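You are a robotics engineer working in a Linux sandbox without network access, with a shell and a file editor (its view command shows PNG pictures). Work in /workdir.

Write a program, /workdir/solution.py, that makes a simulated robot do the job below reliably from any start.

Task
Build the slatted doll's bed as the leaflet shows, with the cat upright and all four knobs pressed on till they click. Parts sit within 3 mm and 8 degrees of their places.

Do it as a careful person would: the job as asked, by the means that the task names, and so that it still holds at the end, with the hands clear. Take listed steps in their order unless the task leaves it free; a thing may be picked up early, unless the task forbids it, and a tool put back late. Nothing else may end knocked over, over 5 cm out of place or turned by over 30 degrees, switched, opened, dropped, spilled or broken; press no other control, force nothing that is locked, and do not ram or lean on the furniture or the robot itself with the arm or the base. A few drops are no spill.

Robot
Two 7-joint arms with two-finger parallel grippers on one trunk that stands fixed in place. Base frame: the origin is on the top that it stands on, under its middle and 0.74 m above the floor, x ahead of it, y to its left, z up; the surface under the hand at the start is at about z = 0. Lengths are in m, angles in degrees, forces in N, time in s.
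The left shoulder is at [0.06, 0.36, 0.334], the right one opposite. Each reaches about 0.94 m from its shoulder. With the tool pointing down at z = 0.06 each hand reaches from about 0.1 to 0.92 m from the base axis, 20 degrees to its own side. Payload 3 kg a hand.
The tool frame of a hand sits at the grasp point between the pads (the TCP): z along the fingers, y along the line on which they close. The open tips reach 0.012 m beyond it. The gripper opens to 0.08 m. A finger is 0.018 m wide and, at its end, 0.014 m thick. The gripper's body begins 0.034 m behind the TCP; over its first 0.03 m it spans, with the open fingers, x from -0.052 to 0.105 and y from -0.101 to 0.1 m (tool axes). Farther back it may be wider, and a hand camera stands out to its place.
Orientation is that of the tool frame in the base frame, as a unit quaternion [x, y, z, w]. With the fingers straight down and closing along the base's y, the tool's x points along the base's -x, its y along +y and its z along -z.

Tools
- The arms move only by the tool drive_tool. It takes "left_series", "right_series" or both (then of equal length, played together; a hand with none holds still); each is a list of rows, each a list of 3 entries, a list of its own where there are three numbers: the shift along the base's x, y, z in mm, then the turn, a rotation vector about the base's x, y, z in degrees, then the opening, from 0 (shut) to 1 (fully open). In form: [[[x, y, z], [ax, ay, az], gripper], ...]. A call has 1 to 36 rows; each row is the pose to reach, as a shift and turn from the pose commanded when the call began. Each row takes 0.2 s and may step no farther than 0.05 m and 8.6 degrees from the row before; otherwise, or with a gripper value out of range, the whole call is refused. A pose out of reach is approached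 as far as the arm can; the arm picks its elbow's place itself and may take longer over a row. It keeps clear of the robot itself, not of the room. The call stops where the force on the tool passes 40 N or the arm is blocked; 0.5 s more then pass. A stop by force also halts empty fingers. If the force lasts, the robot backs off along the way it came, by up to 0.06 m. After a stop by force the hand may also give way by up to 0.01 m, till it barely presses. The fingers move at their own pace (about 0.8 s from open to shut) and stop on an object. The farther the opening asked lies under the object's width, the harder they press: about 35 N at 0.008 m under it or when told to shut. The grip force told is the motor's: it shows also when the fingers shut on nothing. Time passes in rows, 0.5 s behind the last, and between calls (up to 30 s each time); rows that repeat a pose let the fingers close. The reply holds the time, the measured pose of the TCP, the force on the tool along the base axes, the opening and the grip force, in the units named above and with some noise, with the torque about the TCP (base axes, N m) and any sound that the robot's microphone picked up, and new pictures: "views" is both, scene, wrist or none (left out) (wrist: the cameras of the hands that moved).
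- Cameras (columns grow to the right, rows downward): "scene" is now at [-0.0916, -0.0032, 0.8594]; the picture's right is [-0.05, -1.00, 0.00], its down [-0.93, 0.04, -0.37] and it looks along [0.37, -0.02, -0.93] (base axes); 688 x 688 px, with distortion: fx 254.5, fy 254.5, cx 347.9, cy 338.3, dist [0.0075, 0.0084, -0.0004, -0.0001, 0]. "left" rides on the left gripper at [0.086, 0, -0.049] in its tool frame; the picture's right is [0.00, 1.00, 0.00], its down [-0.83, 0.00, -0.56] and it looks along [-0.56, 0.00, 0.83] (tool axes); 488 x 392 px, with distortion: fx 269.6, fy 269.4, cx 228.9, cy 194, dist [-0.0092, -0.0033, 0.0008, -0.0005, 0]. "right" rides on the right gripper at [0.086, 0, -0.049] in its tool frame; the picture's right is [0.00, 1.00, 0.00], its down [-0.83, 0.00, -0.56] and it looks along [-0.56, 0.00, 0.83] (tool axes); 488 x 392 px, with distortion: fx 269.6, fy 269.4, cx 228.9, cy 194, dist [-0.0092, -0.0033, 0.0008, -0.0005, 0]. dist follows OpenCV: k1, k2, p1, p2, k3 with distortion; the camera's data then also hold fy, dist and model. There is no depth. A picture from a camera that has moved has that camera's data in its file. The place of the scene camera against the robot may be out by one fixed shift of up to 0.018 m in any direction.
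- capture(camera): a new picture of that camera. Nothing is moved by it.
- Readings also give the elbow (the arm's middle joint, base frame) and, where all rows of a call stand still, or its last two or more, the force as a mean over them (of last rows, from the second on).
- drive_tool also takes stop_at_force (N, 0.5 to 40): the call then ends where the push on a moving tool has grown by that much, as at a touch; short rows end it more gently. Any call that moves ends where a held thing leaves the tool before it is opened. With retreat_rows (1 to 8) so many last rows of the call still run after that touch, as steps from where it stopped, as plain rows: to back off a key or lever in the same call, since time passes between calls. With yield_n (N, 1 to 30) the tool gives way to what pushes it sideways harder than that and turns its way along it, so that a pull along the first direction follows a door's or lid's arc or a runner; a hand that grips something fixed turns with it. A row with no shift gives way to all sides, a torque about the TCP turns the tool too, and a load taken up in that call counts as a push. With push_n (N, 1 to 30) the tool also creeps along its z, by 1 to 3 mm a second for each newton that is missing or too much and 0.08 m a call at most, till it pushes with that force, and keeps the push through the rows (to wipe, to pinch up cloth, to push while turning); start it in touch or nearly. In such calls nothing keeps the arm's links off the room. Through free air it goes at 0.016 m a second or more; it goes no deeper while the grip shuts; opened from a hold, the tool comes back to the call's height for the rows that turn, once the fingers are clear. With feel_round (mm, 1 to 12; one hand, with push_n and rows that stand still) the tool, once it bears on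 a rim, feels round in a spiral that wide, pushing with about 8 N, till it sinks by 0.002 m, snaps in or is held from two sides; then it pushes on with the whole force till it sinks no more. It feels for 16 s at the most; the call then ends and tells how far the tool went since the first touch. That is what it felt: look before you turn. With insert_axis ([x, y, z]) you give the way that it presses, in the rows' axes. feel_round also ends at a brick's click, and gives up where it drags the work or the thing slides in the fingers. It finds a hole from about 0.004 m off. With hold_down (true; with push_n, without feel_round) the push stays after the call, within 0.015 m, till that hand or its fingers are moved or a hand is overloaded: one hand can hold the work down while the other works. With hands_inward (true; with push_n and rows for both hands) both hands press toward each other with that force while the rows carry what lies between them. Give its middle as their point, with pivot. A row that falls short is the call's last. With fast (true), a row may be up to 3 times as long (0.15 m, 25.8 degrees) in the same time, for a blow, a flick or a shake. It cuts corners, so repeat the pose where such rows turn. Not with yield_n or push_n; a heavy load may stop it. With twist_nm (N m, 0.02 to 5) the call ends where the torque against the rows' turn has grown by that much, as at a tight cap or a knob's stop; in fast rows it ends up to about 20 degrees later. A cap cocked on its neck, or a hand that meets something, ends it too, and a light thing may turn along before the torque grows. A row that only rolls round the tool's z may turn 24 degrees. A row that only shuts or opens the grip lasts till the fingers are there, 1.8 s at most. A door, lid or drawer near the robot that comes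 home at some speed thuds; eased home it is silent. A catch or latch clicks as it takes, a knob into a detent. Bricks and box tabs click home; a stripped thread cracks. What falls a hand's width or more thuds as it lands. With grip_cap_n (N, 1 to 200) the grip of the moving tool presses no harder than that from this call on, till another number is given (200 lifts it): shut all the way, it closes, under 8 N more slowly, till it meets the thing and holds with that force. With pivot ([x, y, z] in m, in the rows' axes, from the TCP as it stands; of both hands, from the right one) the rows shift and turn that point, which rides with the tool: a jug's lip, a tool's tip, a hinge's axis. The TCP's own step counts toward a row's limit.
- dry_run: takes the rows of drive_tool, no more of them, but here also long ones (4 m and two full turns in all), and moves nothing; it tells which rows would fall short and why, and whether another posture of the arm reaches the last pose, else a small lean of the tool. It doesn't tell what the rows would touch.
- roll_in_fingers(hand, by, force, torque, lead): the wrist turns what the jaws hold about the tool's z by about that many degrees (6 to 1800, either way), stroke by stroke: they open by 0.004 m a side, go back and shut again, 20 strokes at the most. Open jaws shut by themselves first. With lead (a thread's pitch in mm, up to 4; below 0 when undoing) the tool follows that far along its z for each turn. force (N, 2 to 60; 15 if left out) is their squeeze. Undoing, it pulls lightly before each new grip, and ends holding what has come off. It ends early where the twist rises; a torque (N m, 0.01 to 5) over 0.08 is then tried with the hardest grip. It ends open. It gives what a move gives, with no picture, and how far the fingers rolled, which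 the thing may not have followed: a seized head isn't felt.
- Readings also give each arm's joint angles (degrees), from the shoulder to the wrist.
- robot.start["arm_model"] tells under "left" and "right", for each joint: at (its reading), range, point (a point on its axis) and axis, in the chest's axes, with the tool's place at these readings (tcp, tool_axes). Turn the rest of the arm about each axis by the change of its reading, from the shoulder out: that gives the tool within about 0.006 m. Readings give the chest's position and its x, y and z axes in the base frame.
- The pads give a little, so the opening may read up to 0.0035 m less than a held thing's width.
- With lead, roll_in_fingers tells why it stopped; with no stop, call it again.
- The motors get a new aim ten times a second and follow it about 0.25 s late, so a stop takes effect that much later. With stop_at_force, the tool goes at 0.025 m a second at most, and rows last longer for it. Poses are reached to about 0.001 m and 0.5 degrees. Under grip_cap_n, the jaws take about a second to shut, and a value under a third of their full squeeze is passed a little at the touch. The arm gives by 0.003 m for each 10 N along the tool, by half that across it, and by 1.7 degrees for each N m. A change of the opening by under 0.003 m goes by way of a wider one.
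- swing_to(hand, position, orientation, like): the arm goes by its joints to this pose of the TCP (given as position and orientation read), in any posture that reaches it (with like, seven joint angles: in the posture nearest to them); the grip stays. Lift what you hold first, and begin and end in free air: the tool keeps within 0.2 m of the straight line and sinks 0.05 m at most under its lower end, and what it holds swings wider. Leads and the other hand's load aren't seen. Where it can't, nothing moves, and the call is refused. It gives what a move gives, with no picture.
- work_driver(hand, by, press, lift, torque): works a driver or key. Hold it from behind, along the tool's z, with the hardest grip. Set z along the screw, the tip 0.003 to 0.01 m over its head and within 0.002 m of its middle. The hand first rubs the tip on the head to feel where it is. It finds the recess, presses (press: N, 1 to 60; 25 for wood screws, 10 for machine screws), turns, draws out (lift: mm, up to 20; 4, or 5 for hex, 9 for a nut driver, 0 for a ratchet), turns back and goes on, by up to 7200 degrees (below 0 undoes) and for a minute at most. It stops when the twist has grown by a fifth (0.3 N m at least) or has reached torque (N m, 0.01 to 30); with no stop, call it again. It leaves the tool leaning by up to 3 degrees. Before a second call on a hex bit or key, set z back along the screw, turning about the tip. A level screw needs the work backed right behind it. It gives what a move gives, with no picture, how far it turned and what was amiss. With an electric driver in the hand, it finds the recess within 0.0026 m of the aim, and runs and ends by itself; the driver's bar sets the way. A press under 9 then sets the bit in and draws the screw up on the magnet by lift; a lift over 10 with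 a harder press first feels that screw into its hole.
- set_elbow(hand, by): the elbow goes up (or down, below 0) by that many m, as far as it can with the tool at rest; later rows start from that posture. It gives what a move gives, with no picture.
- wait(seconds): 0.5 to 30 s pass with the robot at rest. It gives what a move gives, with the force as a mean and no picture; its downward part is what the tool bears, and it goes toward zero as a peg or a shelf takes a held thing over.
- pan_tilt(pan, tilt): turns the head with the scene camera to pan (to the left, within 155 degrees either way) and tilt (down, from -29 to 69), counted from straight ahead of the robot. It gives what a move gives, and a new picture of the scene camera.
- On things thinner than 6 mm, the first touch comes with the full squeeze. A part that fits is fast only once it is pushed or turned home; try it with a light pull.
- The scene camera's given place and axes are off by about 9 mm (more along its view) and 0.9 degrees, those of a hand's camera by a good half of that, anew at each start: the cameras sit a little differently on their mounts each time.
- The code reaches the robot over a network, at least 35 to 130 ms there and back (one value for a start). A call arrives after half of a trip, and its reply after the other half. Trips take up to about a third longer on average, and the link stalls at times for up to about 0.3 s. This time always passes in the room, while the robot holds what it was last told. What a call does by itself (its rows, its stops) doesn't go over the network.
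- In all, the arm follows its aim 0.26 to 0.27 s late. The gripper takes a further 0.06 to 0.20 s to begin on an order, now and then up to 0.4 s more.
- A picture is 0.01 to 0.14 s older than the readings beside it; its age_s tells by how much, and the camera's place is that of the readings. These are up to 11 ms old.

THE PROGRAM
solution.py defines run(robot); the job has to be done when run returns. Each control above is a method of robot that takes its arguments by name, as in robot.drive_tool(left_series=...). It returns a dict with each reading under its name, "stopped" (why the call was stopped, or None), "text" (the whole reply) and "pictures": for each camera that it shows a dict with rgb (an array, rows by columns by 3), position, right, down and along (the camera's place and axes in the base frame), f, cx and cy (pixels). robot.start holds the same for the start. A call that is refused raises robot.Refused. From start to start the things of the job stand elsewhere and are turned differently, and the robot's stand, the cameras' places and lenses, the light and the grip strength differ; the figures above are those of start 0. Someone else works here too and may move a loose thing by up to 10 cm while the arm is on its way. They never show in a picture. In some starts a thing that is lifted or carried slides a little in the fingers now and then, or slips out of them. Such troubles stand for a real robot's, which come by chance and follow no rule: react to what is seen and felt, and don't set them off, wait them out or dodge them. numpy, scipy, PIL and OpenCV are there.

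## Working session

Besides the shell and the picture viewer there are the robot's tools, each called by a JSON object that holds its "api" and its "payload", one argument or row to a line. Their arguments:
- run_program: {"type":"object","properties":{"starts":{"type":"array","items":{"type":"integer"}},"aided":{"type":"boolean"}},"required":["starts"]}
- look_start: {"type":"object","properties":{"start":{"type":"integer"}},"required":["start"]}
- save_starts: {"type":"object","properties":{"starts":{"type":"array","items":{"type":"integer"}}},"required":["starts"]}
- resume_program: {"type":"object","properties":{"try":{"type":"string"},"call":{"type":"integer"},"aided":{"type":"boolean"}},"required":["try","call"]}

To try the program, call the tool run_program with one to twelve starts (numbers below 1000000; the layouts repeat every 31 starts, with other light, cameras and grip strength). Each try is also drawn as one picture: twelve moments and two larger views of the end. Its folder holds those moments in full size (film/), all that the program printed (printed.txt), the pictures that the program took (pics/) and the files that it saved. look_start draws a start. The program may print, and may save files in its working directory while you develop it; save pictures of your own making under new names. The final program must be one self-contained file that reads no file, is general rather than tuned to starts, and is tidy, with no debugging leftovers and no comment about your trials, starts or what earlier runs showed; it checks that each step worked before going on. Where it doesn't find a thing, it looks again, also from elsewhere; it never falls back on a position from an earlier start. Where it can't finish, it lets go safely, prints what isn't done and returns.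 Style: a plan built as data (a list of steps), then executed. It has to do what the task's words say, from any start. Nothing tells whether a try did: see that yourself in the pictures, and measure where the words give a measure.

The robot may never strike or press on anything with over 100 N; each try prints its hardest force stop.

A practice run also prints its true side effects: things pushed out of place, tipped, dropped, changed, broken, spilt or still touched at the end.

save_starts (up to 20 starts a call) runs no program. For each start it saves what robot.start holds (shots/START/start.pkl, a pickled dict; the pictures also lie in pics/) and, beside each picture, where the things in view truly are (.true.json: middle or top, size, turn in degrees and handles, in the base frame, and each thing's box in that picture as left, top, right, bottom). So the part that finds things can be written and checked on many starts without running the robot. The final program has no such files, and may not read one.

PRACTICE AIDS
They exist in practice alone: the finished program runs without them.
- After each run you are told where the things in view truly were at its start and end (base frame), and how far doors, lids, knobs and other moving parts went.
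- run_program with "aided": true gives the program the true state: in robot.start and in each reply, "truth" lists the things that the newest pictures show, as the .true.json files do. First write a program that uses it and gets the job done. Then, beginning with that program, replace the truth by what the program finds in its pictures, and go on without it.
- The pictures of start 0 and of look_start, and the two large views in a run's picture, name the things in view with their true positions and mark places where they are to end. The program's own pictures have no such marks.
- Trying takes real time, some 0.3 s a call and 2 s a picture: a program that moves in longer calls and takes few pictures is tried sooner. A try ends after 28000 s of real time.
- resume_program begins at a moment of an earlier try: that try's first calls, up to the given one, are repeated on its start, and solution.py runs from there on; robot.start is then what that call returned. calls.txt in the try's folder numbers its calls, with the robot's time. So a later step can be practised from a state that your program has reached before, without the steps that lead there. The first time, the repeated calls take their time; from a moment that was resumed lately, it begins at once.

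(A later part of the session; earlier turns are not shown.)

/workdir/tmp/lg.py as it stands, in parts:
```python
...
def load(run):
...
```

```bash
cd /workdir && cat tmp/exp_base.py tmp/dev_log.py tmp/vis.py tmp/lg.py
```

```text
np.set_printoptions(precision=4,suppress=True,linewidth=170)
class X:
    def __init__(s,robot):
        s.robot=robot; s.r=robot.start; s.cmd={h:s.at(h) for h in HANDS}; s.g={h:min(1,s.r[h+'_grip_width']/0.0797) for h in HANDS}
    def at(s,h): return pose(s.r[h+'_position'],Rotation.from_quat(s.r[h+'_orientation']).as_matrix())
    def q(s,h): return np.array(s.r[h+'_joint angles'])
    def go(s,h,T,g=None,views=None,hold=3,v=0.03,**kw):
        if g is not None: s.g[h]=g
        d,w=difference(s.cmd[h],T)
        n=int(max(1,np.ceil(1.5*np.linalg.norm(d)/v),np.ceil(1.5*np.linalg.norm(w)/8.4)))
        if n+hold>36:
            s.go(h,between(s.cmd[h],T,0.5),hold=0,v=v,**kw); return s.go(h,T,views=views,hold=hold,v=v,**kw)
        u=np.arange(1,n+1)/n; u=u*u*(3-2*u)
        rows=[[list(d*1000*k),list(w*k),s.g[h]] for k in u]
        rows+=[rows[-1]]*hold
        kw[h+'_series']=rows
        if views: kw['views']=views
        s.r=s.robot.drive_tool(**kw); s.cmd[h]=T
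        e=difference(T,s.at(h))
        print(h,T[:3,3],'err',e[0]*1000,e[1].round(2),s.q(h),s.r['stopped'],s.r[h+'_ft_force'],s.r[h+'_grip_width'])
        if s.r['stopped'] or np.linalg.norm(e[0])>0.005: print(s.r['text'][:300]); s.cmd[h]=s.at(h)
        return s.r
    def swing(s,h,T,like=None):
        kw=dict(hand=h,position=list(T[:3,3]),orientation=list(Rotation.from_matrix(T[:3,:3]).as_quat()))
        if like is not None: kw['like']=[float(v) for v in like]
        t0=s.r['t']
        try: s.r=s.robot.swing_to(**kw)
        except s.robot.Refused as e:
            print('refused',e); return
        s.cmd[h]=T
        e=difference(T,s.at(h))
        print('swing',h,T[:3,3],'err',e[0]*1000,e[1].round(2),s.q(h),like,s.r['stopped'],s.r['t']-t0)
def T(x,y,z,yaw=0,pitch=0): return shift(x,y,z)@turn('z',yaw)@turn('y',-pitch)@DOWN
def LOOK(p,dist,yaw,elev):
    # camera looks at p from dist; elev = angle of view from the vertical
    R=turn('z',yaw)@turn('y',-(elev-34.2+10))@DOWN
    d=(turn('z',yaw)@turn('y',-elev))[:3,:3]@[0,0,-1]
    return shift(*(np.array(p)-dist*d))@R@shift(-0.086,0,0.049)
def best(h,Tt,near=None):
    Q=postures(h,Tt,2.0)
    if not len(Q): return None
    m=np.minimum(Q-JOINT_LOW,JOINT_HIGH-Q)
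    c=(np.maximum(0,20-m)**2).sum(1)*0.05+np.abs(Q[:,2])*0.3+np.abs(Q[:,4])*0.1
    if near is not None: c+=0.05*np.abs(Q-near).sum(1)
    return Q[c.argmin()]
def jump(s,h,Tt): s.swing(h,Tt,best(h,Tt,s.q(h)))
def fix(s,h,Tt,n=3,tol=0.00015,**kw):
    d,w=difference(s.at(h),Tt)
    for i in range(n):
        d,w=difference(s.at(h),Tt)
        if np.linalg.norm(d[:2])<tol and np.linalg.norm(w)<0.12 and abs(d[2])<0.0005: break
        s.r=s.robot.drive_tool(**{h+'_series':[[list(d*1000),list(w),s.g[h]]]*3})
        s.cmd[h]=pose(s.cmd[h][:3,3]+d,Rotation.from_rotvec(w,degrees=True).as_matrix()@s.cmd[h][:3,:3])
        e=difference(Tt,s.at(h)); print('  fix',(e[0]*1000).round(2),e[1].round(2))
def rel(s,h,d,step=1.0,g=None,hold=2,tag='',ref=None,**kw):
    if g is not None: s.g[h]=g
    d=np.array(d,float); n=max(1,int(np.ceil(np.linalg.norm(d)/step)))
    rows=[[list(d*k/n),[0,0,0],s.g[h]] for k in range(1,n+1)]; rows+=[rows[-1]]*hold
    t0=s.r['t']; s.r=s.robot.drive_tool(**{h+'_series':rows},**kw)
    s.cmd[h]=shift(*d/1000)@s.cmd[h]
    if s.r['stopped'] or 'push_n' in kw or 'yield_n' in kw: s.cmd[h]=s.at(h)
    p=s.at(h)[:3,3]*1000 if ref is None else (s.at(h)[:3,3]-ref[:3,3])*1000
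    extra=[l for l in s.r['text'].split('\n') if not l.startswith(('left','right','t:','chest','head'))]
    print(' ',tag,p.round(2),'F',s.r[h+'_ft_force'],s.r[h+'_ft_torque'],'w',s.r[h+'_grip_width'],s.r[h+'_finger_force'],'dt%.1f'%(s.r['t']-t0),extra)
X.jump=jump;X.fix=fix;X.rel=rel
F0=shift(0.31533,0.0712,0)@turn('z',-93.26)
ERR0={'left':np.array([.58,-1.27,-3.13,6.15,6.29,2.37])*1e-3,'right':np.array([3.28,2.08,-2.14,8.83,3.01,0])*1e-3,'scene':np.zeros(6)}
def at(x,y,z=0,yaw=0): return shift(x/1e3,y/1e3,z/1e3)@turn('z',yaw)
def G(z,side=1,tilt=0,y=0): return shift(0,y/1e3,z/1e3)@turn('z',90*side)@turn('y',-tilt)@DOWN
def view(s,h):
    p=s.robot.capture(camera=h)['pictures'][h]
    return View(h,p,ERR0,s.at(h),s.r[h+'_grip_width'])
def refit(vs,kind,A,free=(0,1,5),spread=None,blk=(),reaches=(7,5,3,2,1.5),tag=''):
    free=list(free)
    def P(v):
        e=np.zeros(6); e[free]=v; return A@twist(e)
    sp=np.array([.004,.004,.004,.03,.03,.03])[free] if spread is None else spread
    v,c,a=fit(lambda v:[(w,w.camera,SHAPES[kind],P(v),list(blk)) for w in vs],sp,reaches)
    k=np.array([1e3,1e3,1e3,57.3,57.3,57.3])[free]
    print('  fit',tag,kind,(v*k).round(2),'sd',(np.sqrt(np.diag(c))*k).round(2),'agree',round(a,2))
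    return P(v)
def pick(s,h,A,g,opening,above=0.06):
    Q=A@g
    s.jump(h,shift(0,0,above+0.04)@Q); s.go(h,shift(0,0,above)@Q,g=opening/80,hold=0); s.go(h,Q,v=0.015)
    s.rel(h,[0,0,0],g=0,tag='shut',ref=Q); held=inverse(s.at(h))@A
    s.rel(h,[0,0,above*1000],step=6,tag='lift',ref=Q)
    return held
X.view=view;X.pick=pick
def wiggle(s,h,ref,amp=1.5,push=3,n=30,yaw=0.0,tag='wig',**kw):
    k=np.arange(1,n+1); env=amp*np.minimum(1,np.minimum(k/(n*0.6),(n-k)/3))
    rows=[[[e*np.cos(i*0.9),e*np.sin(i*0.9),0],[0,0,yaw*e/amp*np.sin(i*0.55)],s.g[h]] for i,e in zip(k,env)]
    t0=s.r['t']; s.r=s.robot.drive_tool(**{h+'_series':rows},push_n=push,**kw)
    s.cmd[h]=shift(0,0,s.at(h)[2,3]-s.cmd[h][2,3])@s.cmd[h]
    extra=[l for l in s.r['text'].split('\n') if not l.startswith(('left','right','t:','chest','head'))]
    print(' ',tag,((s.at(h)[:3,3]-ref[:3,3])*1000).round(2),'F',s.r[h+'_ft_force'],s.r[h+'_ft_torque'],'dt%.1f'%(s.r['t']-t0),extra)
def insert(s,h,kind,held,local,rim,depth,opening,off=(0,0),yaw=0.0,final=None,free=(0,1,2,3,4,5)):
    """local = pose in frame when touching the rim"""
    Q=s.F@local@inverse(held)
    s.jump(h,shift(0,0,0.06)@Q); s.go(h,shift(0,0,0.025)@Q,v=0.015)
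    v=s.view(h); A=s.at(h)@held
    s.F=refit([v],'frame',s.F,blk=placed(SHAPES[kind].boxes,A)+s.blk(),tag='hover')
    A2=refit([v],kind,A,free,spread=np.array([.0003,.001,.0005,.01,.003,.003])[list(free)],tag='in hand',reaches=(4,3,2,1.5))
    Q=s.F@shift(off[0]/1e3,off[1]/1e3,0)@local@inverse(held)
    s.go(h,shift(0,0,0.002)@Q,v=0.01)
    s.rel(h,[0,0,-(depth+5)],step=1,stop_at_force=4,tag='down',ref=Q)
    for i in range(3):
        if (Q[2,3]-s.at(h)[2,3])*1000>depth-3: break
        wiggle(s,h,Q,amp=1.5+i*0.7,yaw=yaw)
        if (Q[2,3]-s.at(h)[2,3])*1000>2.5: s.rel(h,[0,0,-(depth+3)],step=1,stop_at_force=5,tag='down',ref=Q)
    if final: final(Q)
    s.rel(h,[0,0,0],tag='rest',ref=Q)
    s.rel(h,[0,0,0],g=opening/80,tag='open',ref=Q)
    s.rel(h,[0,0,50],step=8,tag='up',ref=Q)
    s.done.append((kind,local@shift(0,0,-depth/1e3)))
    v=s.view(h); s.F=refit([v],'frame',s.F,blk=s.blk(),tag='after')
    s.rel(h,[0,0,50],step=25,tag='up',ref=Q)
X.insert=insert
X.blk=lambda s:[b for k,l in s.done for b in placed(SHAPES[k].boxes,s.F@l)]


# ---- dev logging
import pickle as _pickle, time as _time
class _Log:
    def __init__(self, robot):
        self._r = robot; self.start = robot.start; self.Refused = robot.Refused
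        self._f = open('log.pkl', 'wb'); self._n = 0
        _pickle.dump(('start', {}, robot.start), self._f); self._f.flush()
    def __getattr__(self, name):
        fn = getattr(self._r, name)
        def call(**kw):
            try:
                out = fn(**kw)
            except self.Refused as e:
                _pickle.dump((name, kw, {'refused': str(e)}), self._f); self._f.flush()
                raise
            self._n += 1
            _pickle.dump((name, kw, out), self._f); self._f.flush()
            return out
        return call
_run = run
def run(robot):
    return _run(_Log(robot))
import sys; sys.path.insert(0,'/workdir/tmp')
from lg import *
import glob
exec(''.join(open(f).read() for f in sorted(glob.glob('/workdir/src/[a-y]_*.py'))))
ERR0={'left':np.array([.58,-1.27,-3.13,6.15,6.29,2.37])*1e-3,'right':np.array([3.28,2.08,-2.14,8.83,3.01,0])*1e-3,'scene':np.zeros(6)}
def getviews(run,err,scene=False):
    V=[];last=None
    for i,(n,kw,r) in enumerate(load(run)):
        if 'left_position' in r: last=r
        for h,p in r.get('pictures',{}).items():
            if h=='scene':
                if not scene: continue
                v=View(h,p,err)
            else: v=View(h,p,err,pose(last[h+'_position'],Rotation.from_quat(last[h+'_orientation']).as_matrix()),last[h+'_grip_width'])
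            v.call=i; v.r=last; V.append(v)
    return V
def draw(v,items,sc=4,crop=True,pad=14,gain=1.0,size=None,rot=True,boxes=None):
    im=cv2.resize(np.clip(v.rgb[...,::-1]*gain,0,255).astype('u1'),None,fx=sc,fy=sc,interpolation=cv2.INTER_CUBIC); allp=[]
    for it in items:
        shape,at=it[:2]; bl=it[2] if len(it)>2 else Boxes()
        P,uv,n=visible_edges(v,shape,at,bl); allp.append(uv)
        for u in uv: cv2.circle(im,tuple(int(round(c*4)) for c in (u+0.5)*sc-0.5),4,(0,0,255),-1,cv2.LINE_AA,2)
    for w,h in (zip(boxes.where,boxes.half+boxes.skin[:,None]) if boxes is not None else ()):
        if (apply(inverse(v.camera),apply(w,CORNERS*h))[:,2]<0.02).any(): continue
        c=(v.project(apply(w,CORNERS*h))+0.5)*sc-0.5
        for i in range(8):
            for b in (1,2,4):
                if not i&b: cv2.line(im,tuple(int(a) for a in c[i]),tuple(int(a) for a in c[i|b]),(0,255,0),1,cv2.LINE_AA)
    if crop:
        allp=np.concatenate(allp)
        if len(allp)==0: return None
        lo=np.maximum(allp.min(0)-pad,0)*sc; hi=(allp.max(0)+pad)*sc
        im=im[int(lo[1]):int(hi[1]),int(lo[0]):int(hi[0])]
    if size: 
        k=size/max(im.shape[:2]); im=cv2.resize(im,None,fx=k,fy=k,interpolation=cv2.INTER_AREA if k<1 else cv2.INTER_CUBIC)
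    return np.ascontiguousarray(im[::-1,::-1]) if rot and v.name!='scene' else im
def sheet(ims,cols,out='/workdir/tmp/a.png'):
    ims=[i for i in ims if i is not None]
    H=max(i.shape[0] for i in ims);W=max(i.shape[1] for i in ims)
    ims=[np.pad(i,((0,H-i.shape[0]),(0,W-i.shape[1]),(0,0))) for i in ims]
    while len(ims)%cols: ims.append(ims[0]*0)
    cv2.imwrite(out,np.vstack([np.hstack(ims[i:i+cols]) for i in range(0,len(ims),cols)]))
import pickle,sys,numpy as np
sys.path.insert(0,'/workdir')
np.set_printoptions(precision=4,suppress=True,linewidth=170)
def load(run):
    import glob
    d=glob.glob(f'/workdir/runs/{int(run):03d}_*')[0]
    out=[]
    with open(d+'/log.pkl','rb') as f:
        while True:
            try: out.append(pickle.load(f))
            except Exception: break
    return out
```

View /workdir/start0/pics/000_scene.png

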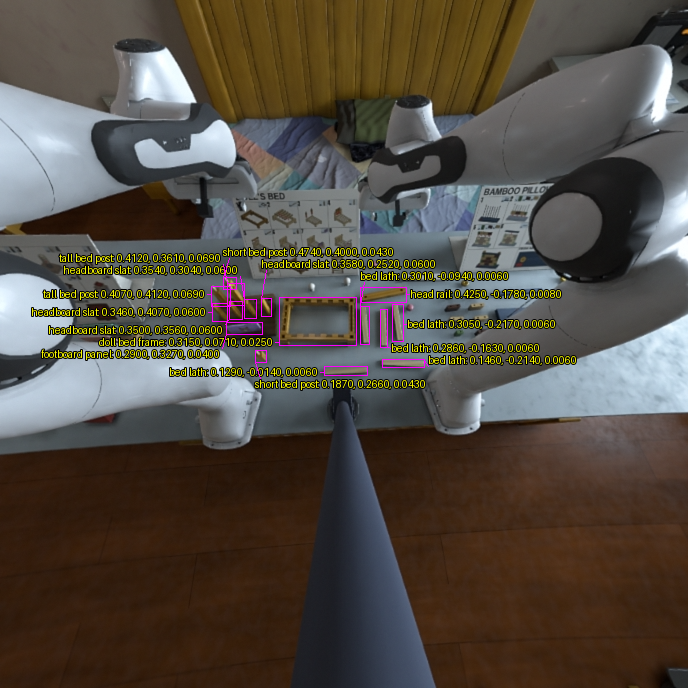

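View /workdir/tmp/o0.png

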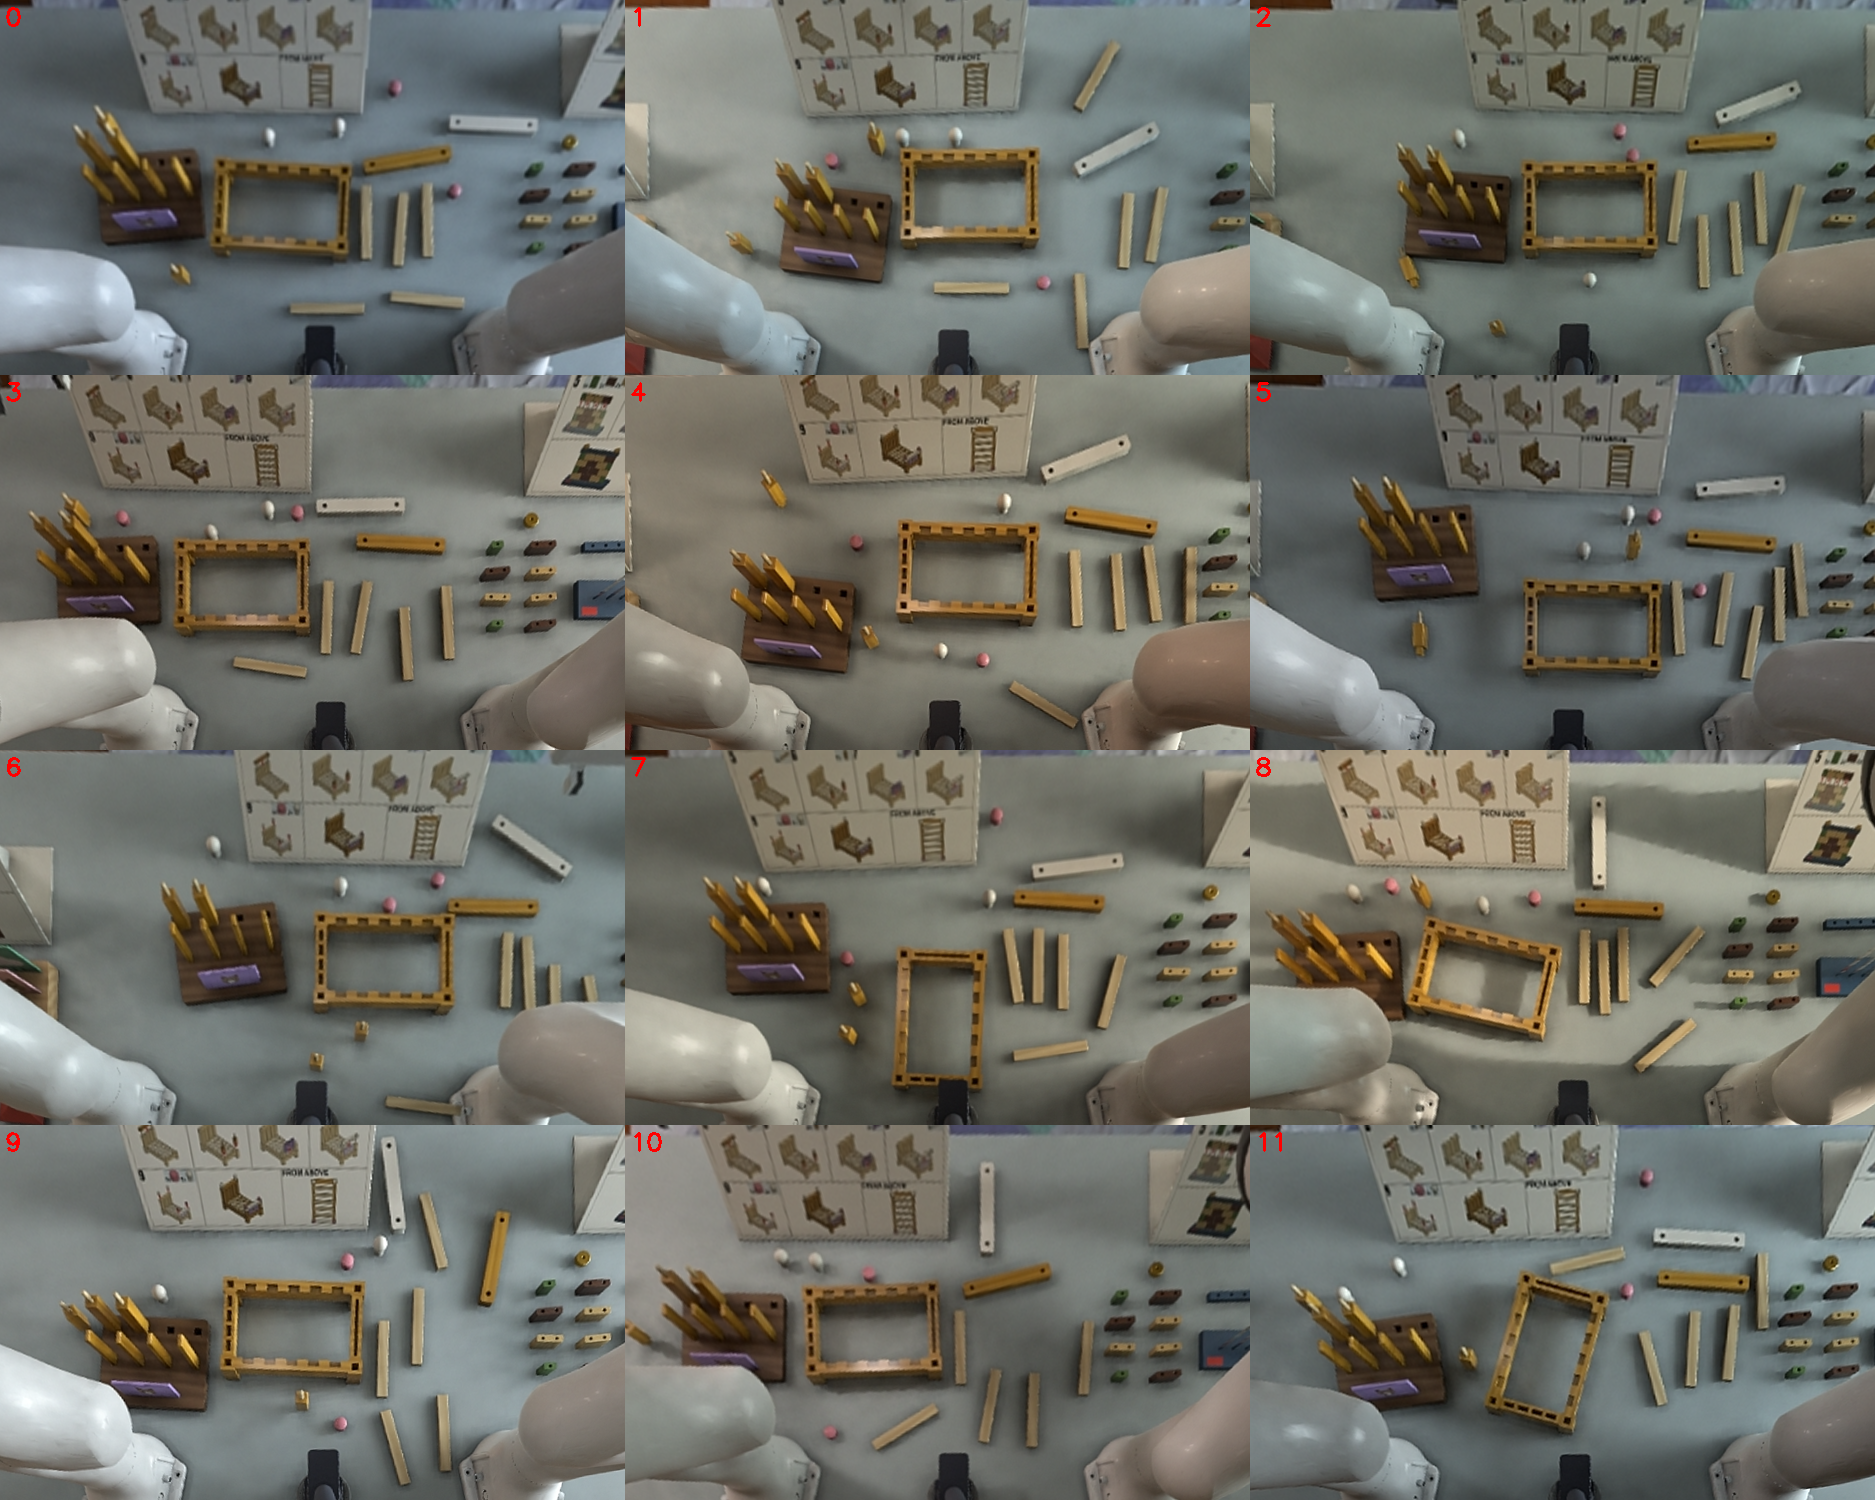

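View /workdir/tmp/o1.png

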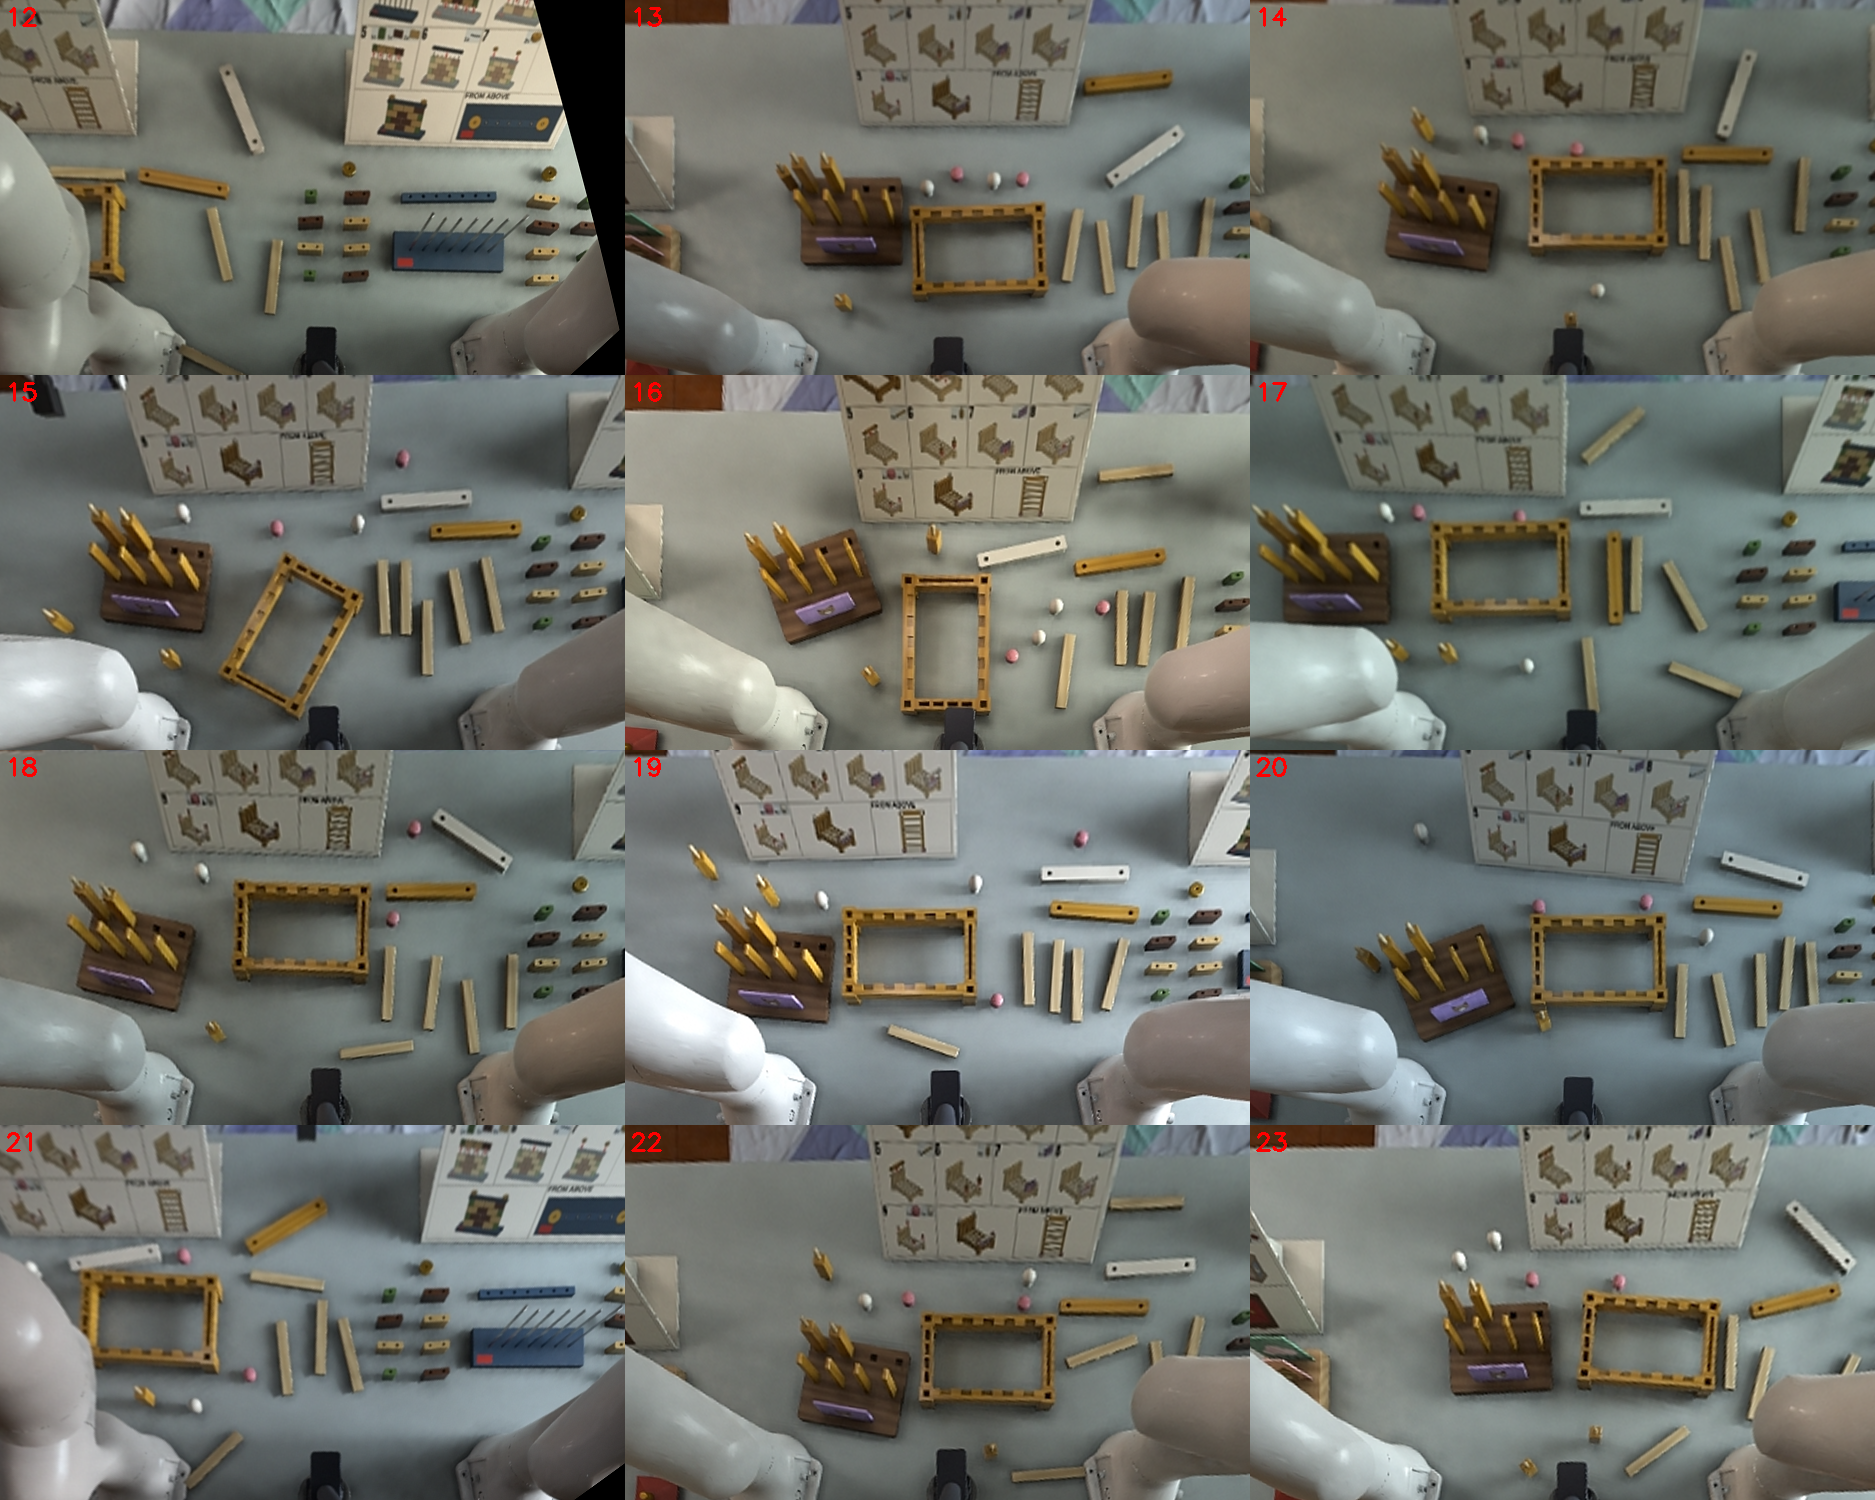

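View /workdir/tmp/o2.png

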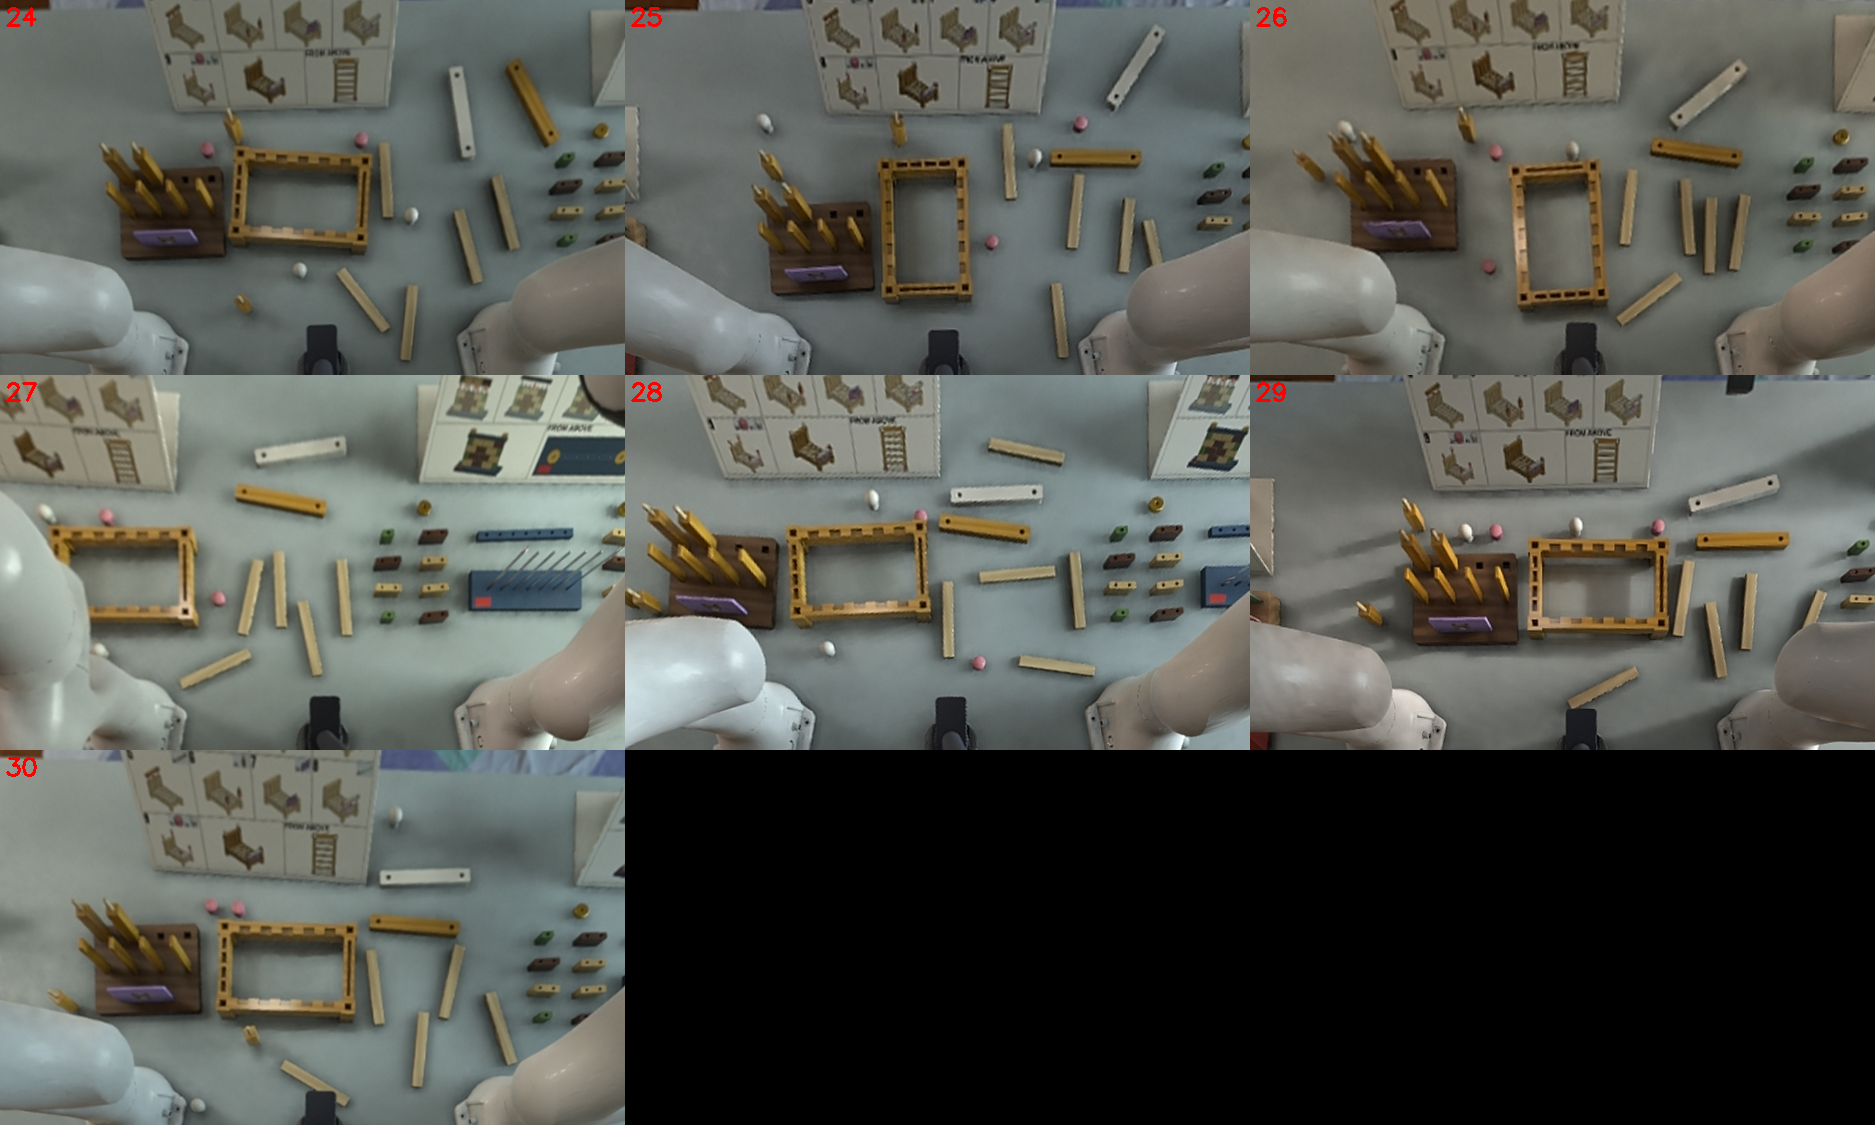

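```bash
cd /workdir && cat tmp/ortho.py tmp/ls2.py; ls shots/3 shots/3/pics; python -c "
import json;d=json.load(open('shots/3/pics/000_scene.true.json'));print(json.dumps(d)[:1500])"
```

```text
import cv2,numpy as np,pickle,sys
def ortho(p,z=0.01,x0=0.0,x1=0.75,y0=-0.6,y1=0.65,res=0.002):
    xs=np.arange(x1,x0,-res); ys=np.arange(y1,y0,-res)
    X,Y=np.meshgrid(xs,ys,indexing='ij')
    P=np.stack([X,Y,np.full_like(X,z)],-1)-p['position']
    a=P@p['right']/(P@p['along']); b=P@p['down']/(P@p['along'])
    k1,k2,p1,p2,k3=p['dist']; r2=a*a+b*b; g=1+k1*r2+k2*r2*r2
    u=p['f']*(a*g+2*p1*a*b+p2*(r2+2*a*a))+p['cx']; v=p['fy']*(b*g+p1*(r2+2*b*b)+2*p2*a*b)+p['cy']
    return cv2.remap(p['rgb'],u.astype('f4'),v.astype('f4'),cv2.INTER_CUBIC)
if __name__=='__main__':
  for k,rng in enumerate([range(0,12),range(12,24),range(24,31)]):
    ims=[]
    for s in rng:
        st=pickle.load(open(f'/workdir/shots/{s}/start.pkl','rb'))
        im=ortho(st['pictures']['scene'])[:,:,::-1].copy()
        cv2.putText(im,str(s),(5,25),0,0.8,(0,0,255),2)
        ims.append(im)
    while len(ims)%3: ims.append(ims[0]*0)
    cv2.imwrite(f'/workdir/tmp/o{k}.png',np.vstack([np.hstack(ims[i:i+3]) for i in range(0,len(ims),3)]))
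import json
for s in range(31):
    d=json.load(open(f'shots/{s}/pics/000_scene.true.json'))
    out={}
    for x in d['things']:
        n=x['name']
        if n=='headboard slat' or n=='tall bed post': continue
        out.setdefault(n.split()[0]+n.split()[-1][0],[]).append("(%d,%d,%d|%d%s)"%(x['centre'][0]*1000,x['centre'][1]*1000,x['centre'][2]*1000,x['yaw'],'' if x['tilt']==0 else ' T%d'%x['tilt']))
    print(s,' '.join(k+''.join(v) for k,v in out.items()))
shots/3:
pics
start.pkl

shots/3/pics:
000_left.json
000_left.png
000_left.true.json
000_right.json
000_right.png
000_right.true.json
000_scene.json
000_scene.png
000_scene.true.json
{"time_s": 0.0, "things": [{"name": "doll bed frame", "centre": [0.315, 0.17, 0.025], "size": [0.26, 0.17, 0.05], "yaw": -90.0, "tilt": 0, "foot_top_z": [0.0, 0.05], "box": [286, 288, 399, 375]}, {"name": "bed lath", "centre": [0.265, 0.005, 0.006], "size": [0.02, 0.147, 0.011], "yaw": -92.0, "tilt": 0, "foot_top_z": [0.0, 0.011], "box": [386, 340, 408, 392]}, {"name": "bed lath", "centre": [0.265, -0.065, 0.006], "size": [0.02, 0.147, 0.011], "yaw": -100.0, "tilt": 0, "foot_top_z": [0.0, 0.011], "box": [408, 348, 437, 399]}, {"name": "bed lath", "centre": [0.165, 0.119, 0.006], "size": [0.02, 0.147, 0.011], "yaw": 171.0, "tilt": 0, "foot_top_z": [0.0, 0.011], "box": [317, 372, 372, 404]}, {"name": "bed lath", "centre": [0.212, -0.154, 0.006], "size": [0.02, 0.147, 0.011], "yaw": -87.0, "tilt": 0, "foot_top_z": [0.0, 0.011], "box": [446, 374, 462, 432]}, {"name": "bed lath", "centre": [0.255, -0.238, 0.006], "size": [0.02, 0.147, 0.011], "yaw": -87.0, "tilt": 0, "foot_top_z": [0.0, 0.011], "box": [483, 368, 496, 425]}, {"name": "headboard slat", "centre": [0.333, 0.52, 0.06], "size": [0.008, 0.02, 0.107], "yaw": -88.0, "tilt": 0, "foot_top_z":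 [0.006, 0.113], "box": [216, 270, 232, 297]}, {"name": "headboard slat", "centre": [0.335, 0.468, 0.06], "size": [0.008, 0.02, 0.107], "yaw": -88.0, "tilt": 0, "foot_top_z": [0.006, 0.113], "box": [233, 275, 249, 301]}, {"name": "headboard slat", "centre": [0.337, 0.417, 0.06], "size": [0.008, 0.02, 0.107], "yaw": -88.0, "tilt": 0, "foo
```

```bash
cd /workdir && cat > tmp/k7.py <<'EOF'
from vis import *
for run in (5,6,7,10,11,12,13):
    L=load(run); last=L[0][2]
    n=0
    for name,kw,r in L[1:]:
        if name=='swing_to':
            h=kw['hand']
            if 'refused' in r: print(run,'REF',h,np.round(kw['position'],3),np.round(kw.get('like',[0])),r['refused'][:200]); continue
            q0=np.array(last[h+'_joint angles']);q1=np.array(r[h+'_joint angles'])
            if 'like' in kw and np.abs(q1-q0).max()>30 and n<4: n+=1; print(run,h,'dq %.0f dt %.1f'%(np.abs(q1-q0).max(),r['t']-last['t']),'off like',np.abs(q1-kw['like']).max().round(1))
        if 'left_position' in r: last=r
L=load(11)
for name,kw,r in L:
    if name=='swing_to': print(r['text']); print(r.keys()); break
for name,kw,r in L:
    if name=='drive_tool' and r.get('stopped'): print(kw.keys(),r['text'][:400]); break
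print({k:(v if k!='rgb' else 0) for k,v in L[0][2]['pictures']['left'].items()})
EOF
cd tmp && python k7.py
```

```text
7 right dq 42 dt 1.9 off like 1.2
7 right dq 76 dt 3.1 off like 2.5
7 right dq 128 dt 3.8 off like 0.5
7 REF right [0.2 0.2 0.3] [   2.   39.   86.  112.  -42.   71. -196.] it found no way there; nothing moved
7 right dq 79 dt 2.7 off like 1.1
10 left dq 95 dt 3.2 off like 1.1
10 right dq 85 dt 2.8 off like 0.3
10 right dq 34 dt 1.6 off like 0.9
10 REF right [ 0.35 -0.12  0.4 ] [ 17. -37.  -8. 166.  93.  78. -40.] it found no way there; nothing moved
10 right dq 115 dt 3.6 off like 1.3
11 right dq 54 dt 2.3 off like 0.8
11 right dq 73 dt 2.9 off like 0.6
11 right dq 31 dt 1.9 off like 0.8
11 right dq 59 dt 2.4 off like 0.2
12 right dq 65 dt 2.2 off like 0.4
12 left dq 100 dt 3.1 off like 0.3
12 right dq 89 dt 2.9 off like 2.2
12 right dq 60 dt 2.7 off like 1.4
13 REF right [ 0.152 -0.152  0.24 ] [0] it found no way there; nothing moved
13 right dq 153 dt 4.4 off like 0.5
t: 1.5
left_position: [0.4201, 0.4504, 0.3603]
left_orientation: [0.0, 1.0, 0.0, 0.001]
left_ft_force: [0.5, 0.2, 0.6]
left_ft_torque: [0.02, -0.01, 0.0]
left_grip_width: 0.0798
left_finger_force: 0.0
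left_joint angles: [-14.2, -32.8, 0.1, 146.3, 0.1, 66.5, -14.1]
left_elbow: [-0.041, 0.3347, 0.6452]
right_position: [0.5433, -0.1729, 0.2699]
right_orientation: [-0.001, 1.0, 0.0, 0.0]
right_ft_force: [-0.1, 0.4, 0.3]
right_ft_torque: [0.03, -0.03, 0.01]
right_grip_width: 0.0797
right_finger_force: 0.0
right_joint angles: [16.6, -0.8, 4.5, 129.2, 0.1, 51.6, 21.0]
right_elbow: [0.1319, -0.3287, 0.6516]
chest position: [-0.0, 0.0001, 0.3339]
chest axes: [[1.0, 0.0002, 0.0], [-0.0002, 1.0, 0.0], [0.0, 0.0, 1.0]]
head pan, tilt: [-2.7, 68.0]
dict_keys(['stopped', 'text', 't', 'left_position', 'left_orientation', 'left_ft_force', 'left_ft_torque', 'left_grip_width', 'left_finger_force', 'left_joint angles', 'left_elbow', 'right_position', 'right_orientation', 'right_ft_force', 'right_ft_torque', 'right_grip_width', 'right_finger_force', 'right_joint angles', 'right_elbow', 'chest position', 'chest axes', 'head pan, tilt', 'pictures'])
dict_keys(['right_series', 'stop_at_force']) t: 22.7
left_position: [0.4201, 0.4505, 0.3603]
left_orientation: [0.0, 1.0, 0.0, 0.0]
left_ft_force: [-0.5, 0.9, 0.2]
left_ft_torque: [-0.04, 0.0, -0.01]
left_grip_width: 0.0798
left_finger_force: 0.0
left_joint angles: [-14.2, -32.8, 0.1, 146.3, 0.0, 66.6, -14.1]
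left_elbow: [-0.041, 0.3347, 0.6452]
right_position: [0.3111, -0.0115, 0.0642]
right_orientation: [0.029, 1.0, -0.001, 0.0]
right_ft_f
{'position': array([0.4104, 0.2883, 0.4075]), 'right': array([-0.0004,  1.    ,  0.0013]), 'down': array([ 0.8269, -0.0004,  0.5623]), 'along': array([ 0.5623,  0.0013, -0.8269]), 'f': 269.6, 'cx': 228.9, 'cy': 194.0, 'fy': 269.4, 'dist': array([-0.0092, -0.0033,  0.0008, -0.0005,  0.    ]), 'model': 'radial', 'age_s': 0.037, 'rgb': 0}
```

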